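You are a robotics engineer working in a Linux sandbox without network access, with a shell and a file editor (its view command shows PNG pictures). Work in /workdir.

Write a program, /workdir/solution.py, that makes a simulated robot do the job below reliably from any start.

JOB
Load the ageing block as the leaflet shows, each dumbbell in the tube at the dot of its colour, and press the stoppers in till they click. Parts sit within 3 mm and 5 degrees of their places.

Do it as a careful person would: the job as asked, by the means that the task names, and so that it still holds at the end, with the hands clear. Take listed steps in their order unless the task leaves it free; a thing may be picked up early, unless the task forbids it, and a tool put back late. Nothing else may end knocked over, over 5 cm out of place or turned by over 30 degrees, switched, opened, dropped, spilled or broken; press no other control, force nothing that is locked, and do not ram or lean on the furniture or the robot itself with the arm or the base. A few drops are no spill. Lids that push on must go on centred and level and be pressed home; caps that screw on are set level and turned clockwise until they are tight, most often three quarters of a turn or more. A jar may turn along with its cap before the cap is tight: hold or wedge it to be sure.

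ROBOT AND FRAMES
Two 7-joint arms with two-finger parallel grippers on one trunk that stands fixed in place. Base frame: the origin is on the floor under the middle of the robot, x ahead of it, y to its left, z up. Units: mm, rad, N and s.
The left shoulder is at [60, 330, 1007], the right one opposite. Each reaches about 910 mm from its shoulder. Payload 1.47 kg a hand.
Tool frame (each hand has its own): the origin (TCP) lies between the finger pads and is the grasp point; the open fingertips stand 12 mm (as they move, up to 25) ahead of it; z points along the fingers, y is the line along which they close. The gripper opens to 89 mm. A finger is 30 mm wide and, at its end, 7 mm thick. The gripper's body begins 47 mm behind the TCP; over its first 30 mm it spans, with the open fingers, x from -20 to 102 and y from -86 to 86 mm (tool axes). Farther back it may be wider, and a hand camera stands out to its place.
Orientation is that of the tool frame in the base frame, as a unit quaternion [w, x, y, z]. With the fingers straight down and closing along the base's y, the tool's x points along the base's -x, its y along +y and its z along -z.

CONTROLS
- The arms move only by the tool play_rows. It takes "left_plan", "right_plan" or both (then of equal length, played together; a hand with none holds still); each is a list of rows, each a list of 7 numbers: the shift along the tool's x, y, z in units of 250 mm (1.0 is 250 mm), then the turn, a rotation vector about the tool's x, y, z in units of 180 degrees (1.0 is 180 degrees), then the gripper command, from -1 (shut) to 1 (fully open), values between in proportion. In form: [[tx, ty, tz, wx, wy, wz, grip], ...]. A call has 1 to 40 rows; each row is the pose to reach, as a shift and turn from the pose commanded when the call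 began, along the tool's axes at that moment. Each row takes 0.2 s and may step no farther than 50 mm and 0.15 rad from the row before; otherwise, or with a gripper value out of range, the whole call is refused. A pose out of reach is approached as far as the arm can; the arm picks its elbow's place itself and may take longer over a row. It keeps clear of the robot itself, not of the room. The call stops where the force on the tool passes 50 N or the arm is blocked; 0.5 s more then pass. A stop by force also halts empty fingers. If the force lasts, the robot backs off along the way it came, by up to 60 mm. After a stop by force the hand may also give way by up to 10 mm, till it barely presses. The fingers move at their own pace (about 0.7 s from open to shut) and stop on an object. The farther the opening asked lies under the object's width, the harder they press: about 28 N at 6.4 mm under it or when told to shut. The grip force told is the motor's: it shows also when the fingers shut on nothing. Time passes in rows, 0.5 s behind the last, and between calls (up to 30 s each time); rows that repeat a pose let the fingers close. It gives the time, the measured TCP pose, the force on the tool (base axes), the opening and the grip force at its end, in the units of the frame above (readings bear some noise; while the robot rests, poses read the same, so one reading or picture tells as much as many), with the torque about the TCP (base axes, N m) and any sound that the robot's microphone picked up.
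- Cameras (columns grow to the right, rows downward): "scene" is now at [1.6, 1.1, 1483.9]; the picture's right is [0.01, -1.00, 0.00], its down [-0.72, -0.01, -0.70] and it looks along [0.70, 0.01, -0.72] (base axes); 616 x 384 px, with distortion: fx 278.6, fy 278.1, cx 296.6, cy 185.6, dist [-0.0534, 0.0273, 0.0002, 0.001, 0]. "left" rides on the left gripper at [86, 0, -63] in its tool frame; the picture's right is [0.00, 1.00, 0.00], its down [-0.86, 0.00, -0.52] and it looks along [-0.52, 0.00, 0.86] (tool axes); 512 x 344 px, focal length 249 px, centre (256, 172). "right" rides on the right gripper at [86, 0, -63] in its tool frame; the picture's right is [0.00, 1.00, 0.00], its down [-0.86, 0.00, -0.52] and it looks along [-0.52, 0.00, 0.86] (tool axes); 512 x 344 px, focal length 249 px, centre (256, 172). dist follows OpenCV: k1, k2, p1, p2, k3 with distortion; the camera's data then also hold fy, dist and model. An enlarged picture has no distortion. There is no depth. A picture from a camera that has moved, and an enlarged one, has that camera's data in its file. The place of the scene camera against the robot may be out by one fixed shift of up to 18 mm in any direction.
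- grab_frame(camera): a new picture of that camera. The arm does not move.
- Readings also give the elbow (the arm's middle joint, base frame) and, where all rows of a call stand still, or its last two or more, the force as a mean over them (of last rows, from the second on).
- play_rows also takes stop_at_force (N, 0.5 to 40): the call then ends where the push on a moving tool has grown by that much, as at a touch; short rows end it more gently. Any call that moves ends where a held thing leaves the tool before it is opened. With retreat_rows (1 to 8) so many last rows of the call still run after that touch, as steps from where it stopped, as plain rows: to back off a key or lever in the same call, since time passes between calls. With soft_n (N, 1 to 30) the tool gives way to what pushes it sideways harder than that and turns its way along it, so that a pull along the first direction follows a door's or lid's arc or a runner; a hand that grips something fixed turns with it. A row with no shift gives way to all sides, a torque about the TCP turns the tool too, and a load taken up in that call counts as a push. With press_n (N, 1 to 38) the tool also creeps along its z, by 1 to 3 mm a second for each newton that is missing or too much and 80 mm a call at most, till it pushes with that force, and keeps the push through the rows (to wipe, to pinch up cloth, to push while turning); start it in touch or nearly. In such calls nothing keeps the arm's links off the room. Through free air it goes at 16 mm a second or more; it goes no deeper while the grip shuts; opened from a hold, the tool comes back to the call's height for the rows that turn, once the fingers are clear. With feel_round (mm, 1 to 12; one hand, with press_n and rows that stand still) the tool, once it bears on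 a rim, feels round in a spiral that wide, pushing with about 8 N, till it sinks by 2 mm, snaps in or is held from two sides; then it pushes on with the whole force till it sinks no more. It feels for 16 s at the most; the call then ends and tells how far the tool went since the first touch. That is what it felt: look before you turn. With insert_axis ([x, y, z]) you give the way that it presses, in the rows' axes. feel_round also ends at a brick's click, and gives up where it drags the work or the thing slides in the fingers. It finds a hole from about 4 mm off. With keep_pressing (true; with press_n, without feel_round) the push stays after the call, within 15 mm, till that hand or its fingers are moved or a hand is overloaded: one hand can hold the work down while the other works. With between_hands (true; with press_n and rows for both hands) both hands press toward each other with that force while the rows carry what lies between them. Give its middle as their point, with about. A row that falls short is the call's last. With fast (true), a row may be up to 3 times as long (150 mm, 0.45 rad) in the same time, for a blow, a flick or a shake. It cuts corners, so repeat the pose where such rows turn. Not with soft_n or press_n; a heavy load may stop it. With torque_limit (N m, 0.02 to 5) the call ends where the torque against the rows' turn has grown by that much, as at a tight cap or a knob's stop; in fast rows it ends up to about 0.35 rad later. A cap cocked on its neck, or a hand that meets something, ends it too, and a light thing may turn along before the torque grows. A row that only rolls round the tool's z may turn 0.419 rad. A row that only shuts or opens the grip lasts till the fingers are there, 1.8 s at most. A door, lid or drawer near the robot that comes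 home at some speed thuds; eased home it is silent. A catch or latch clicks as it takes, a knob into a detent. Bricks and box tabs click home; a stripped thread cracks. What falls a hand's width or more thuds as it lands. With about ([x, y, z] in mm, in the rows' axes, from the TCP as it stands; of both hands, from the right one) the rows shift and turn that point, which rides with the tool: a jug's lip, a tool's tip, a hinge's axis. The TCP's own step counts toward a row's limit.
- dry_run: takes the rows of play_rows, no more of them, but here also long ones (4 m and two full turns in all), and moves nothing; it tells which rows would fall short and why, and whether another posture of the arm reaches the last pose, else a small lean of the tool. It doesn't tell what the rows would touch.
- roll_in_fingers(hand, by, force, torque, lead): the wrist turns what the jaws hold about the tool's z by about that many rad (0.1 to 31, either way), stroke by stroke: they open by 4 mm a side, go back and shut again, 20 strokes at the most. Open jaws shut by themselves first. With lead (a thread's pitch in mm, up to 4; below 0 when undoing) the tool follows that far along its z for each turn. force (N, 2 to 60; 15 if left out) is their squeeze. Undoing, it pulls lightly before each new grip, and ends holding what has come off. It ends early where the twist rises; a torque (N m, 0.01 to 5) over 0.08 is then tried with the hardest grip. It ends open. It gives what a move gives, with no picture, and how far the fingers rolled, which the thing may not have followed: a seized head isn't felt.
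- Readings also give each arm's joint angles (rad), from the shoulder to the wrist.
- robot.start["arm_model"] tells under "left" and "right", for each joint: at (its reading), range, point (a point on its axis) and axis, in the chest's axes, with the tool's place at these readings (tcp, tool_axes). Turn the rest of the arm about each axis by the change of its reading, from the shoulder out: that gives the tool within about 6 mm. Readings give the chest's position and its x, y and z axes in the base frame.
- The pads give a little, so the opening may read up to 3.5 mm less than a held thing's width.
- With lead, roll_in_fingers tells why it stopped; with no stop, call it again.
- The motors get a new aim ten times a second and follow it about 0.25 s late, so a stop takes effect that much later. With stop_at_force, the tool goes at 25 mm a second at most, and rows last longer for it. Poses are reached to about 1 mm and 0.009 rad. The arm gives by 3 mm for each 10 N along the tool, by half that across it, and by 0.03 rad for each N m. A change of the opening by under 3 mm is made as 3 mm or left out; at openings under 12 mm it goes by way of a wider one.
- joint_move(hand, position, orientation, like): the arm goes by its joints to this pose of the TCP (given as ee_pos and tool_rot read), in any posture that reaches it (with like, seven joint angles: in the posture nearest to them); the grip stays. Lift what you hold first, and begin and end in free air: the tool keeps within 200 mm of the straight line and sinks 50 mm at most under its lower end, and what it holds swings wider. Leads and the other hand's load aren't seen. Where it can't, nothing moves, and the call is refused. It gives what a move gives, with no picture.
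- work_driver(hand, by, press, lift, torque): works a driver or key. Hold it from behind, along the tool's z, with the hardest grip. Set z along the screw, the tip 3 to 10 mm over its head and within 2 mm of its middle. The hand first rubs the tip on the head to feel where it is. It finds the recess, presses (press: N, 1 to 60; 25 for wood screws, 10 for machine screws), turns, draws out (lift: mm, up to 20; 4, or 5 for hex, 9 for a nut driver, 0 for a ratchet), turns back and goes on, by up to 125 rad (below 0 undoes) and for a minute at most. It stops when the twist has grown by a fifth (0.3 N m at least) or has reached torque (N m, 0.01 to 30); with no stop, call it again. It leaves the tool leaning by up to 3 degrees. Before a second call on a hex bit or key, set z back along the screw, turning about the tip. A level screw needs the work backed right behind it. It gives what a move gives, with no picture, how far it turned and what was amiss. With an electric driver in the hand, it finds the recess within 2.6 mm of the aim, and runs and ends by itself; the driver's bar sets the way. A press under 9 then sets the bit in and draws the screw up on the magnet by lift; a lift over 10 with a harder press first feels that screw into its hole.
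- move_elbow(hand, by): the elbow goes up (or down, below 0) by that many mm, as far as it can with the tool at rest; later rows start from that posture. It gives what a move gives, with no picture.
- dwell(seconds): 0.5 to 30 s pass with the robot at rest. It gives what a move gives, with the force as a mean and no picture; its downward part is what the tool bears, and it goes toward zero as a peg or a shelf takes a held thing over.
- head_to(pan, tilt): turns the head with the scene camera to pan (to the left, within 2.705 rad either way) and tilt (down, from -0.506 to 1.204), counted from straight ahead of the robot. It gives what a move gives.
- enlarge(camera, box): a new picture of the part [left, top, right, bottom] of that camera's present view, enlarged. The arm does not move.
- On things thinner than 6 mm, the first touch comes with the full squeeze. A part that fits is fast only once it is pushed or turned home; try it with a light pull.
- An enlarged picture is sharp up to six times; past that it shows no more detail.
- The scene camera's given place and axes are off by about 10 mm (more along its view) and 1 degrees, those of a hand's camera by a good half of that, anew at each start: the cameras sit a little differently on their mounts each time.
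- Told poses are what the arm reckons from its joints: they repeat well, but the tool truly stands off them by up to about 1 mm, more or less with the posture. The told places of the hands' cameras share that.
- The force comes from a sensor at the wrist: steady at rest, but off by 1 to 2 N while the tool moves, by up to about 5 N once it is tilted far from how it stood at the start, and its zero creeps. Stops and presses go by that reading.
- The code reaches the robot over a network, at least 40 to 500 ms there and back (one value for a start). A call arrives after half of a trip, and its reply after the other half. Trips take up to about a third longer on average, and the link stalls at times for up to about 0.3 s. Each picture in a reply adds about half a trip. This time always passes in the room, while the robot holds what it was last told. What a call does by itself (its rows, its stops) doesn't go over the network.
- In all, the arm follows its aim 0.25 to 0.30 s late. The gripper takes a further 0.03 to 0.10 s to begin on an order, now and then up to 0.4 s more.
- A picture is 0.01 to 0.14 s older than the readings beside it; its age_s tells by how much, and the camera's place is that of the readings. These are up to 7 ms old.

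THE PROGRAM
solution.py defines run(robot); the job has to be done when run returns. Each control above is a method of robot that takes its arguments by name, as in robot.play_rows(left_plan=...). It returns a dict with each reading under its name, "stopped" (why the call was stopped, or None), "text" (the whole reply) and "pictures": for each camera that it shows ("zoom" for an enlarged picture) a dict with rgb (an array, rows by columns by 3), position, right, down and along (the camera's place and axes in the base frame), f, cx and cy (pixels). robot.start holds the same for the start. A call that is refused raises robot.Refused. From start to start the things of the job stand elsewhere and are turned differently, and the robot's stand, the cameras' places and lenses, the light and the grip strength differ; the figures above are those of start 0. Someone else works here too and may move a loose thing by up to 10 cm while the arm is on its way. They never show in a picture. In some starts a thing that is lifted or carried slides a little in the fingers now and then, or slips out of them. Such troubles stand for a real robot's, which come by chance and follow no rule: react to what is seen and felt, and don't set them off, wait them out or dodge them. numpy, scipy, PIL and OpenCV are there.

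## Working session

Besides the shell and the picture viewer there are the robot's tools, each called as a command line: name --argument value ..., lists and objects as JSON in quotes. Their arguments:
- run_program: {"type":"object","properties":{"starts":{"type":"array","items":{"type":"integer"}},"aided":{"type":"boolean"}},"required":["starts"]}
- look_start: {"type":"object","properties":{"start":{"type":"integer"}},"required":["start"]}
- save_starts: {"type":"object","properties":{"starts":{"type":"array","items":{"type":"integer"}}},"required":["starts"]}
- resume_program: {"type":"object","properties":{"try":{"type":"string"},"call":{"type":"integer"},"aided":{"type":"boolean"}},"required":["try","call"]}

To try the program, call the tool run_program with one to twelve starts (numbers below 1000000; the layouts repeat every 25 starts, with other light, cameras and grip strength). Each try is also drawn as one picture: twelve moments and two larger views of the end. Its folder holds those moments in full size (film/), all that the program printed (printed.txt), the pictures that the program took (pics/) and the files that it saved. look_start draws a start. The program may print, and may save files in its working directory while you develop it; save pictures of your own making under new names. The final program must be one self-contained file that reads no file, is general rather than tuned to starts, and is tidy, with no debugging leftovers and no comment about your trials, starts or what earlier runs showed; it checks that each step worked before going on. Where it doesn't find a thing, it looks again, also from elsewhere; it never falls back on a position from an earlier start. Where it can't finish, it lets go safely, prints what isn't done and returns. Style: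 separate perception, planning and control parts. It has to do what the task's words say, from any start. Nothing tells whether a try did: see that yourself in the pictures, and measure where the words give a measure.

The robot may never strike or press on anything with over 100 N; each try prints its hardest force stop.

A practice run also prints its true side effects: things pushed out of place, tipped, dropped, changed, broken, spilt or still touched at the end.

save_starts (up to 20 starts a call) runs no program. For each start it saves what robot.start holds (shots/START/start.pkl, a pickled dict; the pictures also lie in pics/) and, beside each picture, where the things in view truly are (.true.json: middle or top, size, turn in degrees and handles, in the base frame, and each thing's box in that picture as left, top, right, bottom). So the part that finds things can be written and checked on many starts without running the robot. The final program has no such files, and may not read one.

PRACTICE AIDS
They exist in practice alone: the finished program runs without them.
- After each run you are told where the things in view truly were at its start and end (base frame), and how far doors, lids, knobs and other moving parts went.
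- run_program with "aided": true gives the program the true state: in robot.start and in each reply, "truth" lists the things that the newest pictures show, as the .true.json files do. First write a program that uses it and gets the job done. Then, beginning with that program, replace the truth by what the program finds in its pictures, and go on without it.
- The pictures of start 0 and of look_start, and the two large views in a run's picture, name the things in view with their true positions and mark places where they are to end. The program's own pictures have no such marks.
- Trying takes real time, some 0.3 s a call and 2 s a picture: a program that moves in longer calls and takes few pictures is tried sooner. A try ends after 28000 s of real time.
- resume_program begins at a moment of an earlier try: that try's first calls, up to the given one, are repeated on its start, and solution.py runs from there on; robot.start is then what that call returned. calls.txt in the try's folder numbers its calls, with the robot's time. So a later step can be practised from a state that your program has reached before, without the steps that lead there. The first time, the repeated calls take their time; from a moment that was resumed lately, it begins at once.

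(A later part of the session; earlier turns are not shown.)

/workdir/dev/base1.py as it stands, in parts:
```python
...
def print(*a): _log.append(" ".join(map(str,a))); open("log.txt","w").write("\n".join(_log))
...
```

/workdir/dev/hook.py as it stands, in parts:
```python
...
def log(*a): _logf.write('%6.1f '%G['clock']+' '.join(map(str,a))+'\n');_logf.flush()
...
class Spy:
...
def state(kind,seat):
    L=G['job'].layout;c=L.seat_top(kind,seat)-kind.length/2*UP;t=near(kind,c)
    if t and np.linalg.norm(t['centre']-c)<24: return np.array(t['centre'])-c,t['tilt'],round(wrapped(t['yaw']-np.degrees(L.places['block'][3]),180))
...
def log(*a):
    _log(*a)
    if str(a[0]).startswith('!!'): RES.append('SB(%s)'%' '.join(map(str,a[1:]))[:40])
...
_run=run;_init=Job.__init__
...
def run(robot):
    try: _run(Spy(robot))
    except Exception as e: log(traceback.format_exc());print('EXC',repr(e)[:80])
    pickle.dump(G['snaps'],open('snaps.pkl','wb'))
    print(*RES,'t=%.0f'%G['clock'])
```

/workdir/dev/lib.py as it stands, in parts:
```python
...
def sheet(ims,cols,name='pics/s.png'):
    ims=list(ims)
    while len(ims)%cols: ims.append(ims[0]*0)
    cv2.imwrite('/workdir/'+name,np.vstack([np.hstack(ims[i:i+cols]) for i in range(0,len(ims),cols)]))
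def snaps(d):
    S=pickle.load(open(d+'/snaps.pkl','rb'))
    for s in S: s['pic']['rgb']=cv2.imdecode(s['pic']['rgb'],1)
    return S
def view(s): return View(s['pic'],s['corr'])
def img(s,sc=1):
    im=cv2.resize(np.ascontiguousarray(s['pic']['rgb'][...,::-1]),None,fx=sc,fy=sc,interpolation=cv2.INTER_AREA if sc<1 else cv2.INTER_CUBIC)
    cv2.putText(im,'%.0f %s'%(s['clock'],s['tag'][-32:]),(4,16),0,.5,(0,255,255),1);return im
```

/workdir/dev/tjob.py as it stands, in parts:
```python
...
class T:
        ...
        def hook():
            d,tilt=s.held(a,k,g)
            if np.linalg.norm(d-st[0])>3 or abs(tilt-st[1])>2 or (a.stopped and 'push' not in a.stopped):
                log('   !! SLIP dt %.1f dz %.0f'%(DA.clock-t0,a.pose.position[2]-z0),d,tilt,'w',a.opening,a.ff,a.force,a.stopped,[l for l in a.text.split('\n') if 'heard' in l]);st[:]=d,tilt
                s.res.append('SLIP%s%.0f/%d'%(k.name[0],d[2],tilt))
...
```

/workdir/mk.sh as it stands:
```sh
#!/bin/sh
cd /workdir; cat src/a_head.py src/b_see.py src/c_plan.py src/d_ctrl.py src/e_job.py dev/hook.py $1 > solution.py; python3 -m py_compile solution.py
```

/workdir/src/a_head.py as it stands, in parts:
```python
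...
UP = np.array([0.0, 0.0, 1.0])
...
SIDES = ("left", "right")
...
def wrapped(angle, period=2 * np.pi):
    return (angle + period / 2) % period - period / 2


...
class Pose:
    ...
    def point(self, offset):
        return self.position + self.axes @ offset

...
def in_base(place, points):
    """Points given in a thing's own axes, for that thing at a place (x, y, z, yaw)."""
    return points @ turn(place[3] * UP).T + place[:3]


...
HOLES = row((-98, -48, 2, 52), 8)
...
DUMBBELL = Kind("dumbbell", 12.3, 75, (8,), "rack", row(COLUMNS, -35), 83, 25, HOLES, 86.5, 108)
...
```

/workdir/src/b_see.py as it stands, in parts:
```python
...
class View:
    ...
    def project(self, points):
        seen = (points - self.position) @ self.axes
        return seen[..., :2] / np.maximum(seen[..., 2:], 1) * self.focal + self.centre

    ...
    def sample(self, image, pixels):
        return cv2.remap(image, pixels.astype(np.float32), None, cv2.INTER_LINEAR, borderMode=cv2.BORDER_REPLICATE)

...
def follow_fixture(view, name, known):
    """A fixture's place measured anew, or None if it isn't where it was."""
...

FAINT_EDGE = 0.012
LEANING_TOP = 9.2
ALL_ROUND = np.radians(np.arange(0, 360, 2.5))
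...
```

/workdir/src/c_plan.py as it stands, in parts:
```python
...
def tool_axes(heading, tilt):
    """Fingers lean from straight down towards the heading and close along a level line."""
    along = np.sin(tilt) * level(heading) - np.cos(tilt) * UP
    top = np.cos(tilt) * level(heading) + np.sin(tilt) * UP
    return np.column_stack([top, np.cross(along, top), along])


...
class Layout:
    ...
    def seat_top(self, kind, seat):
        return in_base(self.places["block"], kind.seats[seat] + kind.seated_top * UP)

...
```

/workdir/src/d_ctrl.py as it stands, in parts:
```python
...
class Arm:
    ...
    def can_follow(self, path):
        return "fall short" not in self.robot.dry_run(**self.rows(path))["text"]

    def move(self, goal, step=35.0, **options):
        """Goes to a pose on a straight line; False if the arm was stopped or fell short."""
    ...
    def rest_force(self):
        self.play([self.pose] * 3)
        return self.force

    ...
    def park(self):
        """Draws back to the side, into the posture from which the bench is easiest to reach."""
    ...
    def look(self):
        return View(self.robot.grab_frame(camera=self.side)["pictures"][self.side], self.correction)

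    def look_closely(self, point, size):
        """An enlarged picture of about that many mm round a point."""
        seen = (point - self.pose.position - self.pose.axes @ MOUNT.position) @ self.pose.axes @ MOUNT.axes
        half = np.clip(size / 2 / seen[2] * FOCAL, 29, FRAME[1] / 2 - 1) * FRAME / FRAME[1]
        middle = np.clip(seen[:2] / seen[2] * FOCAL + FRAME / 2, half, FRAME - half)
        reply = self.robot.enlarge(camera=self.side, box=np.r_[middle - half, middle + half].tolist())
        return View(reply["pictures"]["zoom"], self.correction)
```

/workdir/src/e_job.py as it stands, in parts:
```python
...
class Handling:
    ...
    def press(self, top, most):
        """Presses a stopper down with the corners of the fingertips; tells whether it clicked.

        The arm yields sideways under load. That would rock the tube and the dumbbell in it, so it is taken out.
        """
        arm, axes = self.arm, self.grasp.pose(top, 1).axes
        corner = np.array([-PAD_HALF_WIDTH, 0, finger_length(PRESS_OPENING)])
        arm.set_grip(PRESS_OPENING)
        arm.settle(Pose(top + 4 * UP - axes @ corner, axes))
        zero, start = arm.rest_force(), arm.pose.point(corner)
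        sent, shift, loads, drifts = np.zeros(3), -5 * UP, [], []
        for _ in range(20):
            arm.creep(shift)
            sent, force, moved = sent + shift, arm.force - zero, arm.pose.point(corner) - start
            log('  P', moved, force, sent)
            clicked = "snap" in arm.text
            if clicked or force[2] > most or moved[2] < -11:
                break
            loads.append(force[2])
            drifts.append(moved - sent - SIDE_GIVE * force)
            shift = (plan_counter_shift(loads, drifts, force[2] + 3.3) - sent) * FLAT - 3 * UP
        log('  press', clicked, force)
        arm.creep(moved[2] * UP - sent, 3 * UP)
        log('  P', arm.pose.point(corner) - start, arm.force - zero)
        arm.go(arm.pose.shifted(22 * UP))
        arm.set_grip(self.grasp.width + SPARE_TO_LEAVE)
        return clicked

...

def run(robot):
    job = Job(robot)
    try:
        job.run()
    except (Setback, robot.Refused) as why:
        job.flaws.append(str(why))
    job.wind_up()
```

resume_program --try "020_start34" --call 887 --aided true

```text
start 34: the program ran to its end; ended at 1449 s after 33 calls; force stops 0; side effects: none; picture: runs/024_start34/film.png
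truly, at the start (base frame, mm): ageing block middle [644.0, 140.0, 855.0], turned -90.0 degrees; ageing tube middle [652.0, 520.0, 888.0], turned -71.0 degrees; small dumbbell middle [612.0, 392.0, 875.0], turned -71.0 degrees; vent pipe middle [695.0, -49.0, 873.0], turned -102.0 degrees; ageing tube middle [669.0, 469.0, 888.0], turned -71.0 degrees; small dumbbell middle [577.0, 494.0, 875.0], turned -71.0 degrees; vent pipe middle [686.0, -92.0, 873.0], turned -102.0 degrees; ageing tube middle [687.0, 418.0, 888.0], turned -71.0 degrees; small dumbbell middle [630.0, 341.0, 875.0], turned -71.0 degrees; vent pipe middle [677.0, -135.0, 873.0], turned -102.0 degrees; ageing tube middle [704.0, 367.0, 888.0], turned -71.0 degrees; vent pipe middle [668.0, -178.0, 873.0], turned -102.0 degrees; dial thermometer middle [659.0, -222.0, 875.0], turned -102.0 degrees; stopper middle [619.0, -42.0, 851.0], turned -102.0 degrees; stopper middle [608.0, -95.0, 851.0], turned -102.0 degrees; stopper middle [597.0, -148.0, 851.0], turned -102.0 degrees
truly, at the end (base frame, mm): ageing block middle [644.0, 140.0, 855.0], turned -90.0 degrees; ageing tube middle [651.0, 138.0, 888.0], turned -90.0 degrees; small dumbbell middle [656.0, 237.0, 879.0], turned -92.0 degrees; vent pipe middle [653.0, 238.0, 956.0], turned -91.0 degrees; ageing tube middle [653.0, 188.0, 888.0], turned -93.0 degrees; small dumbbell middle [653.0, 188.0, 879.0], turned -90.0 degrees; vent pipe middle [652.0, 188.0, 956.0], turned -88.0 degrees; ageing tube middle [652.0, 239.0, 888.0], turned -46.0 degrees; small dumbbell middle [651.0, 136.0, 879.0], turned -90.0 degrees; vent pipe middle [651.0, 138.0, 956.0], turned -89.0 degrees; ageing tube middle [652.0, 88.0, 888.0], turned -71.0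 degrees; small dumbbell middle [652.0, 89.0, 879.0], turned -90.0 degrees; vent pipe middle [652.0, 88.0, 956.0], turned -122.0 degrees; dial thermometer middle [652.0, 37.0, 875.0], turned -63.0 degrees; stopper middle [652.0, 88.0, 939.0], turned -68.0 degrees; stopper middle [651.0, 138.0, 939.0], turned -97.0 degrees
scene BTdvTdvTdvTdvmss
left BTdvTdvTdvTdvmss
right BTdvTdvTdvTdvmss
BTdvTdvTdvTdvmss
left -50 BTdvTdvTdvTdvmss
the arm fell short
left 0 BTdvTdvTdvTdvmss
the arm fell short
right 50 BTdvTdvTdvTdvmss
The block is loaded.
t=1448
```

```bash
cd /workdir && ls runs/024_start34/pics | head -12; python3 - <<'E'
exec(open('dev/lib.py').read())
S=snaps('runs/024_start34')
z=sorted(glob.glob('runs/024_start34/pics/*zoom*.png'))
im=cv2.imread(z[0]);print(im.shape)
ims=[cv2.resize(im,(512,344))]+[img(s) for s in S[:5]]+[img(s) for s in S[11:14]]
sheet([cv2.resize(i,(460,309)) for i in ims],3)
E
grep "SHORT" runs/024_start34/log.txt
```

```text
954_scene.json
954_scene.png
955_left.json
955_left.png
956_right.json
956_right.png
957_zoom.json
957_zoom.png
961_left.json
961_left.png
962_zoom.json
962_zoom.png
(385, 616, 3)
1421.2    SHORT [ 371.4  233.7 1000.1] [0.574, -1.255, -0.492, 3.096, 2.354, 0.105, -2.84]
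1426.1    SHORT [ 371.5  233.9 1000.2] [0.574, -1.257, -0.492, 3.096, 2.353, 0.105, -2.84]
1438.1    SHORT [ 261.  -301.4 1050. ] [-0.489, -1.723, -1.012, 3.159, 0.351, 1.379, -1.391]
```

View /workdir/pics/s.png

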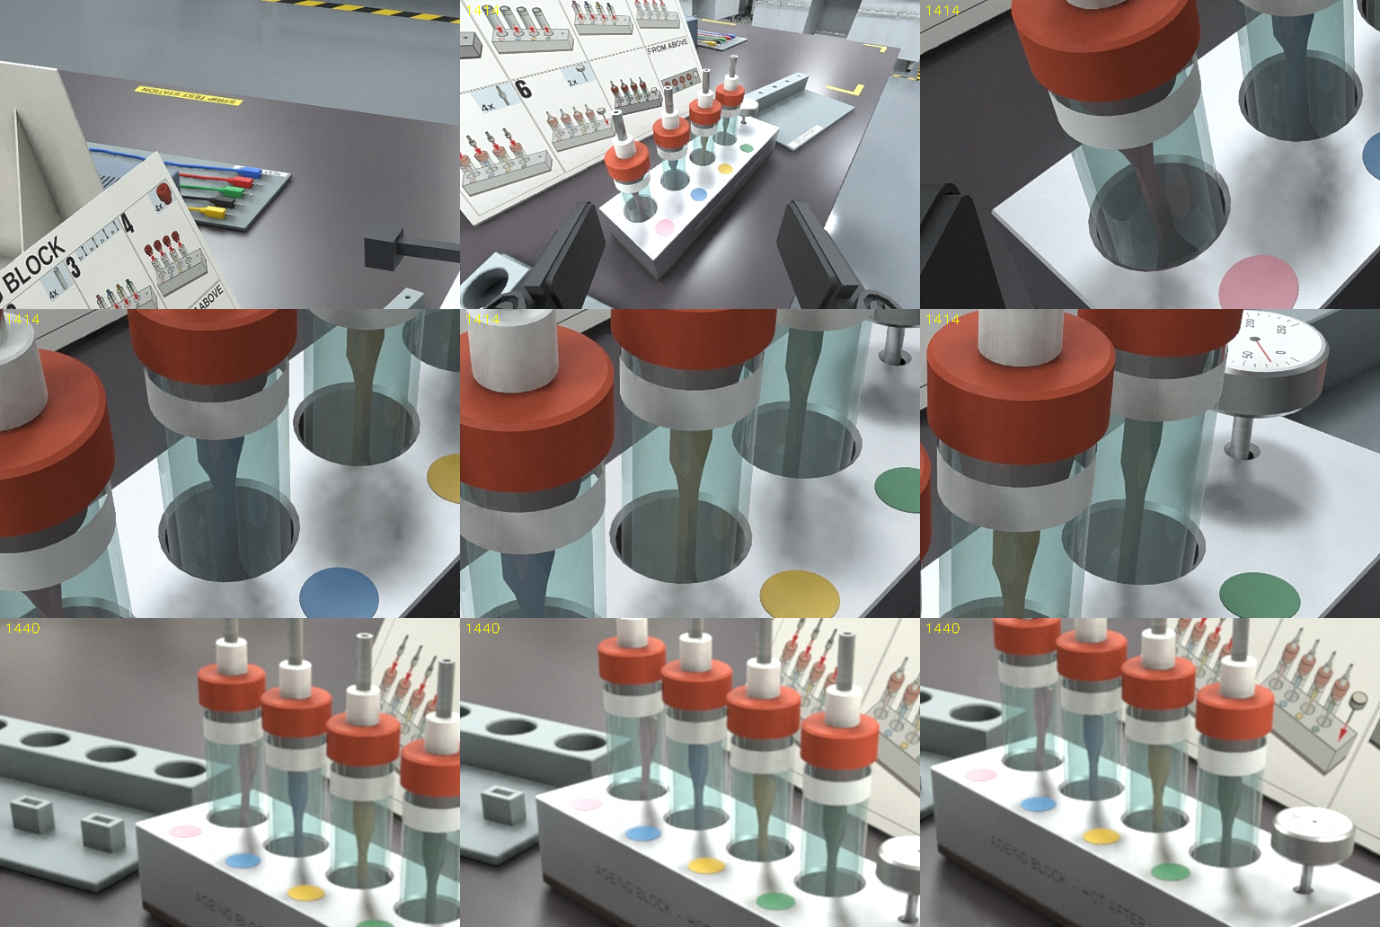

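```bash
cd /workdir && cat runs/024_start34/pics/954_scene.json | cut -c1-500; echo; cat runs/024_start34/pics/957_zoom.json | cut -c1-400; echo; ls runs/020_start34/pics | head -4; python3 - <<'E'
import cv2,numpy as np,glob
a=cv2.imread('runs/024_start34/pics/954_scene.png');b=cv2.imread('start0/pics/000_scene.png')
cv2.imwrite('pics/s.png',np.hstack([a,cv2.resize(b,a.shape[1::-1])]))
E
```

```text
{"position": [135.8, 1335.8, 1838.6], "right": [-0.95, -0.3122, 0.0], "down": [-0.1316, 0.4005, -0.9068], "along": [0.2831, -0.8615, -0.4215], "f": 389.4, "cx": 296.6, "cy": 185.6, "fy": 388.7, "dist": [-0.0534, 0.0273, 0.0002, 0.001, 0], "model": "radial", "age_s": 0.1}

{"position": [135.8, 1335.8, 1838.6], "right": [-0.95, -0.3122, 0.0], "down": [-0.1316, 0.4005, -0.9068], "along": [0.2831, -0.8615, -0.4215], "f": 1986.8, "cx": 547.0, "cy": 182.7, "age_s": 0.129}

000_left.json
000_left.png
000_right.json
000_right.png
```

View /workdir/pics/s.png

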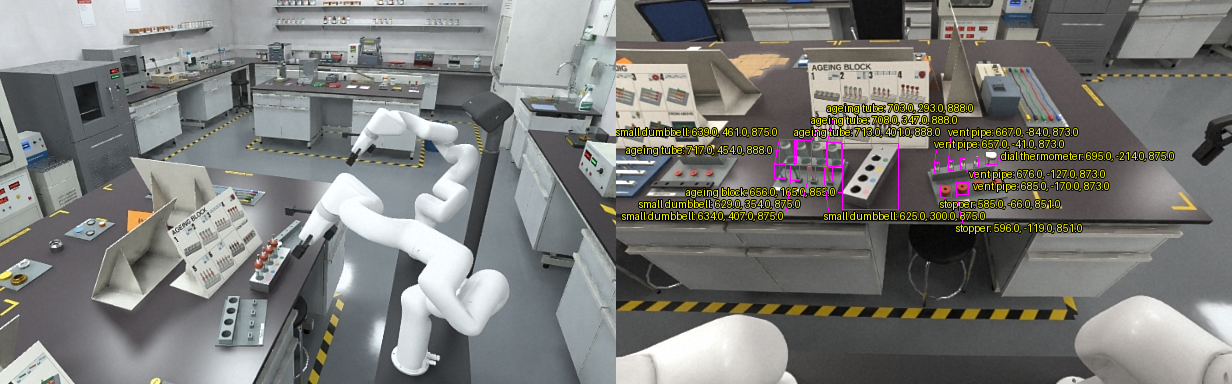

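```bash
cd /workdir && python3 - <<'E'
s=open('src/b_see.py').read()
s=s.replace('''FAINT_EDGE = 0.012
''','''def see_through_glass(view, top):
    """Looking at a tube from the side: how far its dumbbell's upper part lies beside where its top should be."""
    sideways = np.cross(UP, top - view.position)
    ticks = np.arange(-12, 12.1, 0.25)
    plane = top - np.arange(10, 22)[:, None, None] * UP + ticks[:, None] * sideways / np.linalg.norm(sideways)
    profile = view.sample(view.tones, view.project(plane)).mean(0)
    misfits = []
    for middle in np.arange(-8, 8.1, 0.5):
        groups = profile[abs(ticks - middle) < 4], profile[abs(ticks - middle) >= 4]
        misfits.append((sum(len(group) * group.var(0).sum() for group in groups), abs(middle)))
    return min(misfits)[1]


FAINT_EDGE = 0.012
''')
open('src/b_see.py','w').write(s)
E
cat > dev/t8.py <<'E'
exec(open('dev/lib.py').read())
S=snaps('runs/024_start34')
for i in range(0,15,5):
    v=view(S[i]);b=S[i]['places']['block'];p=follow_fixture(v,'block',b);print(v.position,None if p is None else p-b)
    if p is not None: b=p
    print([see_through_glass(view(S[i+1+k]),in_base(b,HOLES[k]+86.5*UP)) for k in range(4)])
E
python3 dev/t8.py
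```

```text
[ 527.78  307.45 1064.91] [ 0.03  1.81  0.   -0.  ]
[np.float64(1.0), np.float64(0.5), np.float64(1.0), np.float64(1.0)]
[ 329.48  261.76 1095.6 ] [-0.56  1.06  0.   -0.  ]
[np.float64(1.5), np.float64(0.5), np.float64(2.0), np.float64(0.5)]
[ 229.23 -335.78 1145.03] [-1.55  2.7   0.   -0.  ]
[np.float64(8.0), np.float64(4.0), np.float64(4.0), np.float64(3.0)]
```

```bash
cd /workdir && python3 - <<'E'
exec(open('dev/lib.py').read())
S=snaps('runs/020_start34')
print([t for t in S[-1]['truth'] if 'dumb' in t['name']])
N={'ageing block':'B','ageing tube':'T','small dumbbell':'d','vent pipe':'v','stopper':'s','dial thermometer':'m'}
for s in S[::7]+S[-8:]: print('%.0f'%s['clock'],s['side'][0],''.join(N.get(t['name'],'_') for t in s['truth']),end=' | ')
S=snaps('runs/024_start34')
print([t for t in S[0]['truth'] if 'dumb' in t['name']])
E
```

```text
[{'name': 'small dumbbell', 'centre': [656.0, 237.0, 879.0], 'size': [12.0, 3.0, 75.0], 'yaw': -92.0, 'tilt': 7, 'foot_top_z': [842.0, 917.0]}, {'name': 'small dumbbell', 'centre': [651.0, 136.0, 879.0], 'size': [12.0, 3.0, 75.0], 'yaw': -90.0, 'tilt': 0, 'foot_top_z': [842.0, 917.0]}]
11 l BTdvTdvTdvTdvmss | 42 l BTdvTvTdvTvmssss | 79 r BTdvTdvTdvTdvmss | 127 l BTdvTdvTdvTdvmss | 209 l BTdvTdvTvTdvmsss | 319 l BTdvTdvTdvTdvmss | 424 l BTdvTdvTdvTdvmss | 505 l BTvTvTvTvmssss__ | 585 l BTdvTvTdvTdvmsss | 645 l BTdvTdvTdvTdvmss | 708 l BTdvTdvTdvTdvmss | 810 l BTdvTdvTdvTdvmss | 894 l BTvTvTvTdvmssss_ | 1025 l BTvTdvTvTdvmssss | 1062 r BTvTvTdvTdvmssss | 1147 l BTvTdvTvTdvmssss | 1245 l BTvTdvTvTvmssss_ | 1330 r BTdvTvTvTvmssss_ | 1292 r BTdvTvTvTdvmssss | 1297 r BTdvTvTvTdvmssss | 1318 r BTdvTvTvTvmssss_ | 1330 r BTdvTvTvTvmssss_ | 1345 r BTdvTvTvTdvmssss | 1350 r BTdvTvTvTdvmssss | 1376 r BTdvTvTdvTvmssss | 1395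 r BTdvTvTdvTvmssss | [{'name': 'small dumbbell', 'centre': [656.0, 237.0, 879.0], 'size': [12.0, 3.0, 75.0], 'yaw': -92.0, 'tilt': 7, 'foot_top_z': [842.0, 917.0]}, {'name': 'small dumbbell', 'centre': [653.0, 188.0, 879.0], 'size': [12.0, 3.0, 75.0], 'yaw': -90.0, 'tilt': 0, 'foot_top_z': [842.0, 917.0]}, {'name': 'small dumbbell', 'centre': [651.0, 136.0, 879.0], 'size': [12.0, 3.0, 75.0], 'yaw': -90.0, 'tilt': 0, 'foot_top_z': [842.0, 917.0]}, {'name': 'small dumbbell', 'centre': [652.0, 89.0, 879.0], 'size': [12.0, 3.0, 75.0], 'yaw': -90.0, 'tilt': 0, 'foot_top_z': [842.0, 917.0]}]
```

```bash
cd /workdir && python3 - <<'E'
s=open('src/b_see.py').read()
a=s.index('def see_through_glass');b=s.index('FAINT_EDGE = ')
open('dev/glass.py','w').write(s[a:b]);open('src/b_see.py','w').write(s[:a]+s[b:])
s=open('src/e_job.py').read()
s=s.replace("            log('  P', moved, force, sent)\n","").replace("        log('  P', arm.pose.point(corner) - start, arm.force - zero)\n","")
open('src/e_job.py','w').write(s)
s=open('dev/hook.py').read()
s=s.replace('''    try: _run(Spy(robot))
''','''    try:
        _run(Spy(robot));closing(robot)
''').replace('''def run(robot):''','''def closing(robot):
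    job=G['job'];L=job.layout;b=L.places['block'];mid=in_base(b,np.array([-23,8,70.]));G['tag']='closing';opts=[]
    for y in (150,300,450,600):
        for side,sg in zip(SIDES,(1,-1)):
            p=np.array([400.,sg*y,1080.]);h=np.arctan2(*(mid-p)[1::-1]);opts.append((abs(abs(wrapped(h-b[3],np.pi))-0.75),side,Pose(p,tool_axes(h,np.radians(76)))))
    for c,side,pose in sorted(opts,key=lambda o:o[0]):
        arm=job.arms[side]
        if arm.can_follow([pose]):
            arm.move(pose);arm.rest_force();arm.look()
            for k in range(4): arm.look_closely(L.seat_top(DUMBBELL,k)-10*UP,70)
            arm.park();break
    G['truth']=robot.grab_frame(camera='scene').get('truth') or []
    RES.append('END%s'%[(lambda st:st and (st[1],round(float(np.hypot(*st[0][:2])))))(state(DUMBBELL,k)) for k in range(4)])
def run(robot):''')
open('dev/hook.py','w').write(s)
E
./mk.sh
```

```text
(no output)
```

run_program --starts '[50,51,52,53,54,56,57,58,60,61]' --aided true

```text
start 50: the program ran to its end; ended at 1470 s after 994 calls; force stops 0; side effects: none; picture: runs/025_start50/film.png
truly, at the start (base frame, mm): ageing block middle [656.0, 165.0, 855.0], turned -18.0 degrees; ageing tube middle [717.0, 454.0, 888.0], turned -95.0 degrees; small dumbbell middle [629.0, 354.0, 875.0], turned -95.0 degrees; ageing tube middle [713.0, 401.0, 888.0], turned -95.0 degrees; small dumbbell middle [639.0, 461.0, 875.0], turned -95.0 degrees; ageing tube middle [708.0, 347.0, 888.0], turned -95.0 degrees; small dumbbell middle [625.0, 300.0, 875.0], turned -95.0 degrees; vent pipe middle [676.0, -127.0, 873.0], turned -78.0 degrees; ageing tube middle [703.0, 293.0, 888.0], turned -95.0 degrees; small dumbbell middle [634.0, 407.0, 875.0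], turned -95.0 degrees; vent pipe middle [685.0, -170.0, 873.0], turned -78.0 degrees; dial thermometer middle [695.0, -214.0, 875.0], turned -78.0 degrees; stopper middle [585.0, -66.0, 851.0], turned -78.0 degrees; stopper middle [596.0, -119.0, 851.0], turned -78.0 degrees; stopper middle [608.0, -172.0, 851.0], turned -78.0 degrees; stopper middle [619.0, -225.0, 851.0], turned -78.0 degrees
truly, at the end (base frame, mm): ageing block middle [656.0, 165.0, 855.0], turned -18.0 degrees; ageing tube middle [566.0, 203.0, 888.0], turned -110.0 degrees; small dumbbell middle [565.0, 206.0, 879.0], turned -18.0 degrees; vent pipe middle [708.0, 158.0, 956.0], turned -67.0 degrees; ageing tube middle [612.0, 188.0, 888.0], turned -100.0 degrees; small dumbbell middle [612.0, 188.0, 879.0], turned -17.0 degrees; vent pipe middle [660.0, 172.0, 956.0], turned -67.0 degrees; ageing tube middle [660.0, 172.0, 888.0], turned -100.0 degrees; small dumbbell middle [661.0, 175.0, 879.0], turned -18.0 degrees; vent pipe middle [613.0, 188.0, 956.0], turned -64.0 degrees; ageing tube middle [708.0, 157.0, 888.0], turned -105.0 degrees; small dumbbell middle [707.0, 159.0, 879.0], turned -18.0 degrees; vent pipe middle [565.0, 203.0, 956.0], turned -41.0 degrees; dial thermometer middle [692.0, -213.0, 875.0], turned -78.0 degrees; stopper middle [660.0, 172.0, 939.0], turned -63.0 degrees; stopper middle [708.0, 157.0, 939.0], turned -64.0 degrees
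Not done: thermometer 1 isn't loaded
L6 U0 U0 U0 U0 SB(stopper 3 it isn't where it was) SB(vent pipe 0 the arm fell short) SB(thermometer 0 the tray isn't where it wa) SB(thermometer 0 the tray isn't where it wa) SB(thermometer 0 the tray isn't where it wa) SB(thermometer 0 the tray isn't where it wa) END[(0, 3), (0, 0), (0, 2), (0, 2)] t=1470

start 51: the program ran to its end; ended at 2455 s after 1489 calls; force stops 0; side effects: none; picture: runs/025_start51/film.png
truly, at the start (base frame, mm): ageing block middle [658.0, 159.0, 855.0], turned 161.0 degrees; ageing tube middle [651.0, 483.0, 888.0], turned -90.0 degrees; small dumbbell middle [571.0, 375.0, 875.0], turned -90.0 degrees; vent pipe middle [680.0, -67.0, 873.0], turned -70.0 degrees; ageing tube middle [650.0, 429.0, 888.0], turned -90.0 degrees; small dumbbell middle [572.0, 483.0, 875.0], turned -90.0 degrees; vent pipe middle [695.0, -108.0, 873.0], turned -70.0 degrees; ageing tube middle [650.0, 375.0, 888.0], turned -90.0 degrees; small dumbbell middle [571.0, 321.0, 875.0], turned -90.0 degrees; vent pipe middle [710.0, -149.0, 873.0], turned -70.0 degrees; ageing tube middle [650.0, 321.0, 888.0], turned -90.0 degrees; small dumbbell middle [571.0, 429.0, 875.0], turned -90.0 degrees; vent pipe middle [725.0, -191.0, 873.0], turned -70.0 degrees; dial thermometer middle [740.0, -233.0, 875.0], turned -70.0 degrees; stopper middle [612.0, -101.0, 851.0], turned -70.0 degrees; stopper middle [630.0, -152.0, 851.0], turned -70.0 degrees
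truly, at the end (base frame, mm): ageing block middle [658.0, 159.0, 855.0], turned 161.0 degrees; ageing tube middle [606.0, 169.0, 888.0], turned -111.0 degrees; small dumbbell middle [749.0, 121.0, 879.0], turned -20.0 degrees; vent pipe middle [748.0, 119.0, 956.0], turned -61.0 degrees; ageing tube middle [653.0, 152.0, 888.0], turned -106.0 degrees; small dumbbell middle [701.0, 135.0, 879.0], turned -24.0 degrees; vent pipe middle [701.0, 137.0, 956.0], turned -64.0 degrees; ageing tube middle [701.0, 136.0, 888.0], turned -105.0 degrees; small dumbbell middle [653.0, 153.0, 879.0], turned -22.0 degrees; vent pipe middle [653.0, 153.0, 956.0], turned -70.0 degrees; ageing tube middle [748.0, 120.0, 888.0], turned -106.0 degrees; small dumbbell middle [607.0, 170.0, 879.0], turned -23.0 degrees; vent pipe middle [723.0, -181.0, 873.0], turned -69.0 degrees; dial thermometer middle [739.0, -220.0, 874.0], turned -70.0 degrees; stopper middle [701.0, 136.0, 939.0], turned -56.0 degrees; stopper middle [748.0, 120.0, 939.0], turned -57.0 degrees
Not done: stopper 4 isn't loaded; vent pipe 4 isn't loaded; thermometer 1 isn't loaded
U0 L8 U0 L6 U0 U0 SB(stopper 0 the block isn't where it was) SB(stopper 3 the arm fell short) SB(stopper 3 the arm fell short) SB(stopper 3 the arm fell short) SB(stopper 3 the arm fell short) SB(vent pipe 2 the arm fell short) SB(vent pipe 2 the arm fell short) SB(vent pipe 2 the arm fell short) SB(thermometer 0 the arm fell short) SB(thermometer 0 the arm fell short) SB(thermometer 0 the arm fell short) SB(thermometer 0 the arm fell short) END[(0, 3), (0, 2), (0, 1), (0, 2)] t=2454

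start 52: the program ran to its end; ended at 1145 s after 830 calls; force stops 0; side effects: none; picture: runs/025_start52/film.png
truly, at the start (base frame, mm): ageing block middle [600.0, 51.0, 855.0], turned -28.0 degrees; ageing tube middle [659.0, 415.0, 888.0], turned -83.0 degrees; small dumbbell middle [593.0, 299.0, 875.0], turned -83.0 degrees; vent pipe middle [702.0, -122.0, 873.0], turned -92.0 degrees; ageing tube middle [665.0, 362.0, 888.0], turned -83.0 degrees; small dumbbell middle [581.0, 406.0, 875.0], turned -83.0 degrees; vent pipe middle [701.0, -166.0, 873.0], turned -92.0 degrees; ageing tube middle [671.0, 308.0, 888.0], turned -83.0 degrees; small dumbbell middle [599.0, 245.0, 875.0], turned -83.0 degrees; vent pipe middle [700.0, -210.0, 873.0], turned -92.0 degrees; ageing tube middle [678.0, 254.0, 888.0], turned -83.0 degrees; small dumbbell middle [587.0, 353.0, 875.0], turned -83.0 degrees; vent pipe middle [698.0, -254.0, 873.0], turned -92.0 degrees; dial thermometer middle [697.0, -299.0, 875.0], turned -92.0 degrees; stopper middle [626.0, -128.0, 851.0], turned -92.0 degrees; stopper middle [624.0, -182.0, 851.0], turned -92.0 degrees
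truly, at the end (base frame, mm): ageing block middle [600.0, 51.0, 855.0], turned -28.0 degrees; ageing tube middle [605.0, 57.0, 888.0], turned -102.0 degrees; small dumbbell middle [517.0, 103.0, 879.0], turned -28.0 degrees; vent pipe middle [650.0, 33.0, 956.0], turned -79.0 degrees; ageing tube middle [650.0, 34.0, 888.0], turned -108.0 degrees; small dumbbell middle [561.0, 81.0, 879.0], turned -29.0 degrees; vent pipe middle [605.0, 57.0, 956.0], turned -80.0 degrees; ageing tube middle [561.0, 81.0, 888.0], turned -108.0 degrees; small dumbbell middle [606.0, 56.0, 879.0], turned -28.0 degrees; vent pipe middle [562.0, 80.0, 956.0], turned -71.0 degrees; ageing tube middle [517.0, 104.0, 888.0], turned -99.0 degrees; small dumbbell middle [649.0, 34.0, 879.0], turned -30.0 degrees; vent pipe middle [517.0, 104.0, 956.0], turned -94.0 degrees; dial thermometer middle [695.0, 9.0, 874.0], turned -27.0 degrees; stopper middle [650.0, 34.0, 939.0], turned -97.0 degrees; stopper middle [605.0, 57.0, 939.0], turned -67.0 degrees
The block is loaded.
L6 U0 U0 U0 U0 END[(0, 1), (0, 0), (0, 2), (0, 0)] t=1145

start 53: the program ran to its end; ended at 1543 s after 938 calls; force stops 0; side effects: none; picture: runs/025_start53/film.png
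truly, at the start (base frame, mm): ageing block middle [661.0, 46.0, 855.0], turned 158.0 degrees; ageing tube middle [697.0, 413.0, 888.0], turned -95.0 degrees; small dumbbell middle [608.0, 312.0, 875.0], turned -95.0 degrees; vent pipe middle [736.0, -94.0, 873.0], turned -87.0 degrees; ageing tube middle [692.0, 359.0, 888.0], turned -95.0 degrees; small dumbbell middle [618.0, 420.0, 875.0], turned -95.0 degrees; vent pipe middle [738.0, -138.0, 873.0], turned -87.0 degrees; ageing tube middle [687.0, 305.0, 888.0], turned -95.0 degrees; small dumbbell middle [603.0, 259.0, 875.0], turned -95.0 degrees; vent pipe middle [740.0, -182.0, 873.0], turned -87.0 degrees; ageing tube middle [682.0, 251.0, 888.0], turned -95.0 degrees; small dumbbell middle [613.0, 366.0, 875.0], turned -95.0 degrees; vent pipe middle [743.0, -226.0, 873.0], turned -87.0 degrees; dial thermometer middle [745.0, -271.0, 875.0], turned -87.0 degrees; stopper middle [660.0, -107.0, 851.0], turned -87.0 degrees; stopper middle [663.0, -161.0, 851.0], turned -87.0 degrees
truly, at the end (base frame, mm): ageing block middle [661.0, 46.0, 855.0], turned 158.0 degrees; ageing tube middle [610.0, 58.0, 888.0], turned -140.0 degrees; small dumbbell middle [608.0, 312.0, 875.0], turned -95.0 degrees; vent pipe middle [704.0, 20.0, 956.0], turned -81.0 degrees; ageing tube middle [693.0, 359.0, 888.0], turned -95.0 degrees; small dumbbell middle [705.0, 19.0, 879.0], turned 157.0 degrees; vent pipe middle [656.0, 39.0, 956.0], turned -77.0 degrees; ageing tube middle [655.0, 39.0, 888.0], turned -111.0 degrees; small dumbbell middle [659.0, 38.0, 879.0], turned -20.0 degrees; vent pipe middle [610.0, 57.0, 956.0], turned -74.0 degrees; ageing tube middle [703.0, 20.0, 888.0], turned -69.0 degrees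; small dumbbell middle [610.0, 58.0, 879.0], turned 158.0 degrees; vent pipe middle [743.0, -229.0, 873.0], turned -88.0 degrees; dial thermometer middle [563.0, 77.0, 875.0], turned -93.0 degrees; stopper middle [703.0, 20.0, 939.0], turned -99.0 degrees; stopper middle [655.0, 39.0, 939.0], turned -77.0 degrees
Not done: tube 1 isn't loaded; dumbbell 1 isn't loaded; stopper 1 isn't loaded; vent pipe 1 isn't loaded
SB(tube 0 the block isn't where it was) SB(tube 0 the block isn't where it was) SB(tube 0 the block isn't where it was) SB(tube 0 the block isn't where it was) L6 U0 L6 U0 U0 END[None, (0, 1), (0, 1), (0, 3)] t=1542

start 54: the program ran to its end; ended at 2510 s after 1767 calls; force stops 0; side effects: none; picture: runs/025_start54/film.png
truly, at the start (base frame, mm): ageing block middle [664.0, -54.0, 855.0], turned -58.0 degrees; ageing tube middle [744.0, 328.0, 888.0], turned -108.0 degrees; small dumbbell middle [635.0, 251.0, 875.0], turned -108.0 degrees; vent pipe middle [645.0, -255.0, 873.0], turned -75.0 degrees; ageing tube middle [727.0, 277.0, 888.0], turned -108.0 degrees; vent pipe middle [657.0, -298.0, 873.0], turned -75.0 degrees; ageing tube middle [710.0, 226.0, 888.0], turned -108.0 degrees; small dumbbell middle [618.0, 199.0, 875.0], turned -108.0 degrees; ageing tube middle [692.0, 175.0, 888.0], turned -108.0 degrees; small dumbbell middle [652.0, 302.0, 875.0], turned -108.0 degrees; dial thermometer middle [690.0, -426.0, 875.0], turned -75.0 degrees; stopper middle [574.0, -283.0, 851.0], turned -75.0 degrees; stopper middle [588.0, -335.0, 851.0], turned -75.0 degrees; stopper middle [602.0, -387.0, 851.0], turned -75.0 degrees; stopper middle [615.0, -440.0, 851.0], turned -75.0 degrees; guide bar middle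 [604.0, 635.0, 851.0], turned -90.0 degrees
truly, at the end (base frame, mm): ageing block middle [664.0, -54.0, 855.0], turned -58.0 degrees; ageing tube middle [618.0, 34.0, 888.0], turned -134.0 degrees; vent pipe middle [698.0, -93.0, 956.0], turned -54.0 degrees; ageing tube middle [645.0, -9.0, 888.0], turned -124.0 degrees; vent pipe middle [671.0, -50.0, 956.0], turned -58.0 degrees; ageing tube middle [672.0, -50.0, 888.0], turned -124.0 degrees; small dumbbell middle [672.0, -49.0, 879.0], turned -61.0 degrees; vent pipe middle [645.0, -8.0, 956.0], turned -53.0 degrees; ageing tube middle [698.0, -94.0, 888.0], turned -119.0 degrees; vent pipe middle [618.0, 34.0, 956.0], turned -99.0 degrees; dial thermometer middle [725.0, -136.0, 875.0], turned -2.0 degrees; stopper middle [672.0, -50.0, 939.0], turned -64.0 degrees; stopper middle [618.0, 34.0, 939.0], turned -19.0 degrees; stopper middle [645.0, -9.0, 939.0], turned -68.0 degrees; stopper middle [698.0, -94.0, 939.0], turned -41.0 degrees; parts board middle [623.0, -354.0, 850.0], turned -74.0 degrees
truly, parts that move: third island drawer slides from 0 (shut) to 360 (open) mm: 0 at the start, 0 to 0 on the way, 0 at the end; fourth island drawer slides from 0 (shut) to 360 (open) mm: 0 at the start, 0 to 0 on the way, 0 at the end
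Not done: dumbbell 4 leans in its tube; dumbbell 2 leans in its tube
SB(dumbbell 3 the arm fell short) L L L L L L L L L U2 SB(dumbbell 1 the arm fell short) L L L L L L L L L U0 END[(0, 2), None, (0, 3), None] t=2510

start 56: the program ran to its end; ended at 1350 s after 986 calls; force stops 0; side effects: none; picture: runs/025_start56/film.png
truly, at the start (base frame, mm): ageing block middle [650.0, 25.0, 855.0], turned -160.0 degrees; ageing tube middle [679.0, 422.0, 888.0], turned -86.0 degrees; small dumbbell middle [607.0, 308.0, 875.0], turned -86.0 degrees; vent pipe middle [717.0, -154.0, 873.0], turned -110.0 degrees; ageing tube middle [682.0, 368.0, 888.0], turned -86.0 degrees; small dumbbell middle [600.0, 416.0, 875.0], turned -86.0 degrees; vent pipe middle [702.0, -195.0, 873.0], turned -110.0 degrees; ageing tube middle [686.0, 314.0, 888.0], turned -86.0 degrees; small dumbbell middle [611.0, 255.0, 875.0], turned -86.0 degrees; vent pipe middle [687.0, -237.0, 873.0], turned -110.0 degrees; ageing tube middle [690.0, 260.0, 888.0], turned -86.0 degrees; small dumbbell middle [604.0, 362.0, 875.0], turned -86.0 degrees; vent pipe middle [672.0, -278.0, 873.0], turned -110.0 degrees; dial thermometer middle [657.0, -320.0, 875.0], turned -110.0 degrees; stopper middle [643.0, -136.0, 851.0], turned -110.0 degrees; stopper middle [624.0, -187.0, 851.0], turned -110.0 degrees
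truly, at the end (base frame, mm): ageing block middle [650.0, 25.0, 855.0], turned -160.0 degrees; ageing tube middle [697.0, 34.0, 888.0], turned -96.0 degrees; small dumbbell middle [745.0, 50.0, 879.0], turned -163.0 degrees; vent pipe middle [697.0, 35.0, 956.0], turned -106.0 degrees; ageing tube middle [744.0, 51.0, 888.0], turned -106.0 degrees; small dumbbell middle [695.0, 38.0, 879.0], turned -160.0 degrees; vent pipe middle [651.0, 17.0, 956.0], turned -104.0 degrees; ageing tube middle [650.0, 17.0, 888.0], turned -96.0 degrees; small dumbbell middle [648.0, 14.0, 879.0], turned -161.0 degrees; vent pipe middle [603.0, 1.0, 956.0], turned -94.0 degrees; ageing tube middle [604.0, 0.0, 888.0], turned -86.0 degrees; small dumbbell middle [603.0, 0.0, 879.0], turned -160.0 degrees; vent pipe middle [672.0, -277.0, 873.0], turned -110.0 degrees; dial thermometer middle [555.0, -18.0, 875.0], turned -89.0 degrees; stopper middle [697.0, 34.0, 939.0], turned -106.0 degrees; stopper middle [650.0, 17.0, 939.0], turned -100.0 degrees
Not done: stopper 1 isn't loaded; vent pipe 1 isn't loaded
L6 U0 U0 U0 U0 SB(stopper 0 the block isn't where it was) SB(stopper 0 the block isn't where it was) SB(stopper 0 the block isn't where it was) SB(stopper 0 the block isn't where it was) LEANS1 LEANS1 END[(0, 2), (6, 4), (0, 3), (0, 1)] t=1350

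start 57: the program ran to its end; ended at 1199 s after 825 calls; force stops 0; side effects: none; picture: runs/025_start57/film.png
truly, at the start (base frame, mm): ageing block middle [627.0, 96.0, 855.0], turned -105.0 degrees; ageing tube middle [721.0, 502.0, 888.0], turned -78.0 degrees; ageing tube middle [732.0, 449.0, 888.0], turned -78.0 degrees; small dumbbell middle [643.0, 486.0, 875.0], turned -78.0 degrees; vent pipe middle [662.0, -166.0, 873.0], turned -97.0 degrees; ageing tube middle [742.0, 396.0, 888.0], turned -78.0 degrees; vent pipe middle [657.0, -210.0, 873.0], turned -97.0 degrees; small dumbbell middle [654.0, 433.0, 875.0], turned -78.0 degrees; vent pipe middle [652.0, -254.0, 873.0], turned -97.0 degrees; stopper middle [584.0, -176.0, 851.0], turned -97.0 degrees; stopper middle [578.0, -230.0, 851.0], turned -97.0 degrees; stopper middle [572.0, -284.0, 851.0], turned -97.0 degrees
truly, at the end (base frame, mm): ageing block middle [627.0, 96.0, 855.0], turned -105.0 degrees; ageing tube middle [634.0, 92.0, 888.0], turned -68.0 degrees; small dumbbell middle [661.0, 188.0, 879.0], turned -105.0 degrees; vent pipe middle [661.0, 190.0, 956.0], turned -85.0 degrees; ageing tube middle [621.0, 44.0, 888.0], turned -108.0 degrees; small dumbbell middle [649.0, 141.0, 879.0], turned -105.0 degrees; vent pipe middle [647.0, 140.0, 956.0], turned -83.0 degrees; ageing tube middle [647.0, 141.0, 888.0], turned -133.0 degrees; small dumbbell middle [635.0, 93.0, 879.0], turned -105.0 degrees; vent pipe middle [634.0, 92.0, 956.0], turned -79.0 degrees; ageing tube middle [661.0, 189.0, 888.0], turned -113.0 degrees; small dumbbell middle [621.0, 43.0, 879.0], turned -105.0 degrees; vent pipe middle [621.0, 45.0, 956.0], turned -104.0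 degrees; dial thermometer middle [607.0, -5.0, 875.0], turned -56.0 degrees; stopper middle [661.0, 189.0, 939.0], turned -62.0 degrees; stopper middle [647.0, 141.0, 939.0], turned -77.0 degrees
truly, parts that move: third island drawer slides from 0 (shut) to 360 (open) mm: 0 at the start, 0 to 0 on the way, 0 at the end; fourth island drawer slides from 0 (shut) to 360 (open) mm: 0 at the start, 0 to 0 on the way, 0 at the end
The block is loaded.
U0 U0 U0 U0 SB(stopper 0 the block isn't where it was) END[(0, 2), (0, 3), (0, 2), (0, 2)] t=1199

start 58: the program ran to its end; ended at 2021 s after 1426 calls; force stops 0; side effects: none; picture: runs/025_start58/film.png
truly, at the start (base frame, mm): ageing block middle [668.0, 140.0, 855.0], turned 126.0 degrees; ageing tube middle [665.0, 537.0, 888.0], turned -78.0 degrees; small dumbbell middle [611.0, 414.0, 875.0], turned -78.0 degrees; vent pipe middle [727.0, -63.0, 873.0], turned -111.0 degrees; ageing tube middle [677.0, 484.0, 888.0], turned -78.0 degrees; small dumbbell middle [588.0, 520.0, 875.0], turned -78.0 degrees; vent pipe middle [711.0, -105.0, 873.0], turned -111.0 degrees; ageing tube middle [688.0, 431.0, 888.0], turned -78.0 degrees; small dumbbell middle [623.0, 362.0, 875.0], turned -78.0 degrees; vent pipe middle [695.0, -146.0, 873.0], turned -111.0 degrees; ageing tube middle [700.0, 379.0, 888.0], turned -78.0 degrees; small dumbbell middle [600.0, 467.0, 875.0], turned -78.0 degrees; vent pipe middle [679.0, -187.0, 873.0], turned -111.0 degrees; dial thermometer middle [663.0, -229.0, 875.0], turned -111.0 degrees; stopper middle [653.0, -44.0, 851.0], turned -111.0 degrees; stopper middle [633.0, -95.0, 851.0], turned -111.0 degrees
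truly, at the end (base frame, mm): ageing block middle [668.0, 140.0, 855.0], turned 126.0 degrees; ageing tube middle [630.0, 177.0, 888.0], turned -118.0 degrees; small dumbbell middle [717.0, 58.0, 879.0], turned -57.0 degrees; vent pipe middle [630.0, 178.0, 956.0], turned -99.0 degrees; ageing tube middle [659.0, 137.0, 888.0], turned -114.0 degrees; small dumbbell middle [688.0, 96.0, 879.0], turned -54.0 degrees; vent pipe middle [718.0, 56.0, 956.0], turned -104.0 degrees; ageing tube middle [718.0, 55.0, 888.0], turned -102.0 degrees; vent pipe middle [659.0, 137.0, 956.0], turned -97.0 degrees; ageing tube middle [689.0, 96.0, 888.0], turned -103.0 degrees; small dumbbell middle [630.0, 179.0, 879.0], turned -54.0 degrees; vent pipe middle [689.0, 96.0, 956.0], turned -142.0 degrees; dial thermometer middle [576.0, 230.0, 882.0], turned -109.0 degrees; stopper middle [630.0, 177.0, 939.0], turned -101.0 degrees; stopper middle [718.0, 55.0, 939.0], turned -106.0 degrees; stopper middle [689.0, 96.0, 939.0], turned -107.0 degrees
Not done: dumbbell 3 leans in its tube
U0 L7 U0 SB(dumbbell 2 stopped in row 5 (left hand):) L L L L L L L L L L6 U0 slid(ther-3/4) END[(0, 2), (0, 1), None, (0, 1)] t=2021

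start 60: the program ran to its end; ended at 1333 s after 825 calls; force stops 0; side effects: none; picture: runs/025_start60/film.png
truly, at the start (base frame, mm): ageing block middle [653.0, -4.0, 855.0], turned -81.0 degrees; ageing tube middle [644.0, 378.0, 888.0], turned -86.0 degrees; small dumbbell middle [573.0, 264.0, 875.0], turned -86.0 degrees; vent pipe middle [745.0, -196.0, 873.0], turned -101.0 degrees; ageing tube middle [648.0, 324.0, 888.0], turned -86.0 degrees; small dumbbell middle [565.0, 372.0, 875.0], turned -86.0 degrees; vent pipe middle [736.0, -239.0, 873.0], turned -101.0 degrees; ageing tube middle [652.0, 270.0, 888.0], turned -86.0 degrees; small dumbbell middle [577.0, 211.0, 875.0], turned -86.0 degrees; vent pipe middle [727.0, -282.0, 873.0], turned -101.0 degrees; ageing tube middle [656.0, 216.0, 888.0], turned -86.0 degrees; small dumbbell middle [569.0, 318.0, 875.0], turned -86.0 degrees; vent pipe middle [719.0, -326.0, 873.0], turned -101.0 degrees; dial thermometer middle [710.0, -370.0, 875.0], turned -101.0 degrees; stopper middle [668.0, -190.0, 851.0], turned -101.0 degrees; stopper middle [658.0, -243.0, 851.0], turned -101.0 degrees
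truly, at the end (base frame, mm): ageing block middle [653.0, -4.0, 855.0], turned -81.0 degrees; ageing tube middle [669.0, -54.0, 888.0], turned -117.0 degrees; vent pipe middle [645.0, 93.0, 956.0], turned -84.0 degrees; ageing tube middle [653.0, 45.0, 888.0], turned -141.0 degrees; small dumbbell middle [653.0, 46.0, 879.0], turned -81.0 degrees; vent pipe middle [653.0, 44.0, 956.0], turned -83.0 degrees; ageing tube middle [644.0, 94.0, 888.0], turned -121.0 degrees; small dumbbell middle [661.0, -5.0, 879.0], turned -80.0 degrees; vent pipe middle [661.0, -5.0, 956.0], turned -84.0 degrees; ageing tube middle [661.0, -5.0, 888.0], turned -95.0 degrees; small dumbbell middle [668.0, -56.0, 879.0], turned -81.0 degrees; vent pipe middle [669.0, -54.0, 956.0], turned -109.0 degrees; dial thermometer middle [678.0, -104.0, 874.0], turned -47.0 degrees; stopper middle [644.0, 94.0, 939.0], turned -92.0 degrees; stopper middle [669.0, -54.0, 939.0], turned -62.0 degrees; stopper middle [653.0, 45.0, 939.0], turned -72.0 degrees
The block is loaded.
U0 U0 U0 U0 SB(stopper 1 it isn't where it was) END[(0, 4), (0, 3), (0, 2), (0, 1)] t=1332

start 61: the program ran to its end; ended at 3620 s after 1956 calls; force stops 0; side effects: none; picture: runs/025_start61/film.png
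truly, at the start (base frame, mm): ageing block middle [666.0, 151.0, 855.0], turned -161.0 degrees; ageing tube middle [739.0, 478.0, 888.0], turned -90.0 degrees; vent pipe middle [732.0, -134.0, 873.0], turned -97.0 degrees; ageing tube middle [739.0, 424.0, 888.0], turned -90.0 degrees; small dumbbell middle [660.0, 477.0, 875.0], turned -90.0 degrees; vent pipe middle [727.0, -178.0, 873.0], turned -97.0 degrees; ageing tube middle [740.0, 370.0, 888.0], turned -90.0 degrees; small dumbbell middle [661.0, 315.0, 875.0], turned -90.0 degrees; vent pipe middle [721.0, -222.0, 873.0], turned -97.0 degrees; ageing tube middle [740.0, 316.0, 888.0], turned -90.0 degrees; dial thermometer middle [709.0, -310.0, 875.0], turned -97.0 degrees; stopper middle [656.0, -133.0, 851.0], turned -97.0 degrees; stopper middle [649.0, -187.0, 851.0], turned -97.0 degrees; stopper middle [642.0, -240.0, 851.0], turned -97.0 degrees; stopper middle [635.0, -294.0, 851.0], turned -97.0 degrees
truly, at the end (base frame, mm): ageing block middle [666.0, 151.0, 855.0], turned -161.0 degrees; ageing tube middle [619.0, 126.0, 888.0], turned -105.0 degrees; small dumbbell middle [763.0, 175.0, 879.0], turned -161.0 degrees; ageing tube middle [666.0, 143.0, 888.0], turned -95.0 degrees; small dumbbell middle [717.0, 159.0, 879.0], turned -161.0 degrees; vent pipe middle [721.0, -169.0, 873.0], turned -89.0 degrees; ageing tube middle [714.0, 159.0, 888.0], turned -94.0 degrees; small dumbbell middle [665.0, 143.0, 879.0], turned -161.0 degrees; vent pipe middle [717.0, -214.0, 873.0], turned -96.0 degrees; ageing tube middle [761.0, 175.0, 888.0], turned -99.0 degrees; small dumbbell middle [621.0, 127.0, 879.0], turned -161.0 degrees; vent pipe middle [713.0, -257.0, 873.0], turned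 -95.0 degrees; dial thermometer middle [571.0, 109.0, 875.0], turned -71.0 degrees; stopper middle [714.0, 159.0, 939.0], turned -70.0 degrees; stopper middle [619.0, 126.0, 939.0], turned -97.0 degrees; stopper middle [641.0, -231.0, 851.0], turned -94.0 degrees
Not done: stopper 1 isn't loaded; vent pipe 1 isn't loaded; vent pipe 3 isn't loaded; vent pipe 4 isn't loaded
U0 U0 L6 SB(the arm fell short) L6 SB(the arm fell short) L6 SB(the arm fell short) L6 SB(the arm fell short) L6 SB(the arm fell short) L6 SB(the arm fell short) L6 L7 U2 U0 SB(stopper 0 the block isn't where it was) SB(stopper 0 the block isn't where it was) SB(stopper 0 the block isn't where it was) SB(stopper 0 the block isn't where it was) SB(vent pipe 1 it isn't where it was) SB(vent pipe 1 the arm fell short) SB(vent pipe 1 the arm fell short) SB(vent pipe 1 the arm fell short) SB(vent pipe 2 it isn't where it was) SB(vent pipe 2 the arm fell short) SB(vent pipe 2 the arm fell short) SB(vent pipe 2 the arm fell short) SB(vent pipe 3 the arm fell short) SB(vent pipe 3 the arm fell short) SB(vent pipe 3 the arm fell short) SB(vent pipe 3 the arm fell short) END[(0, 3), (0, 4), (0, 1), (0, 2)] t=3619
```

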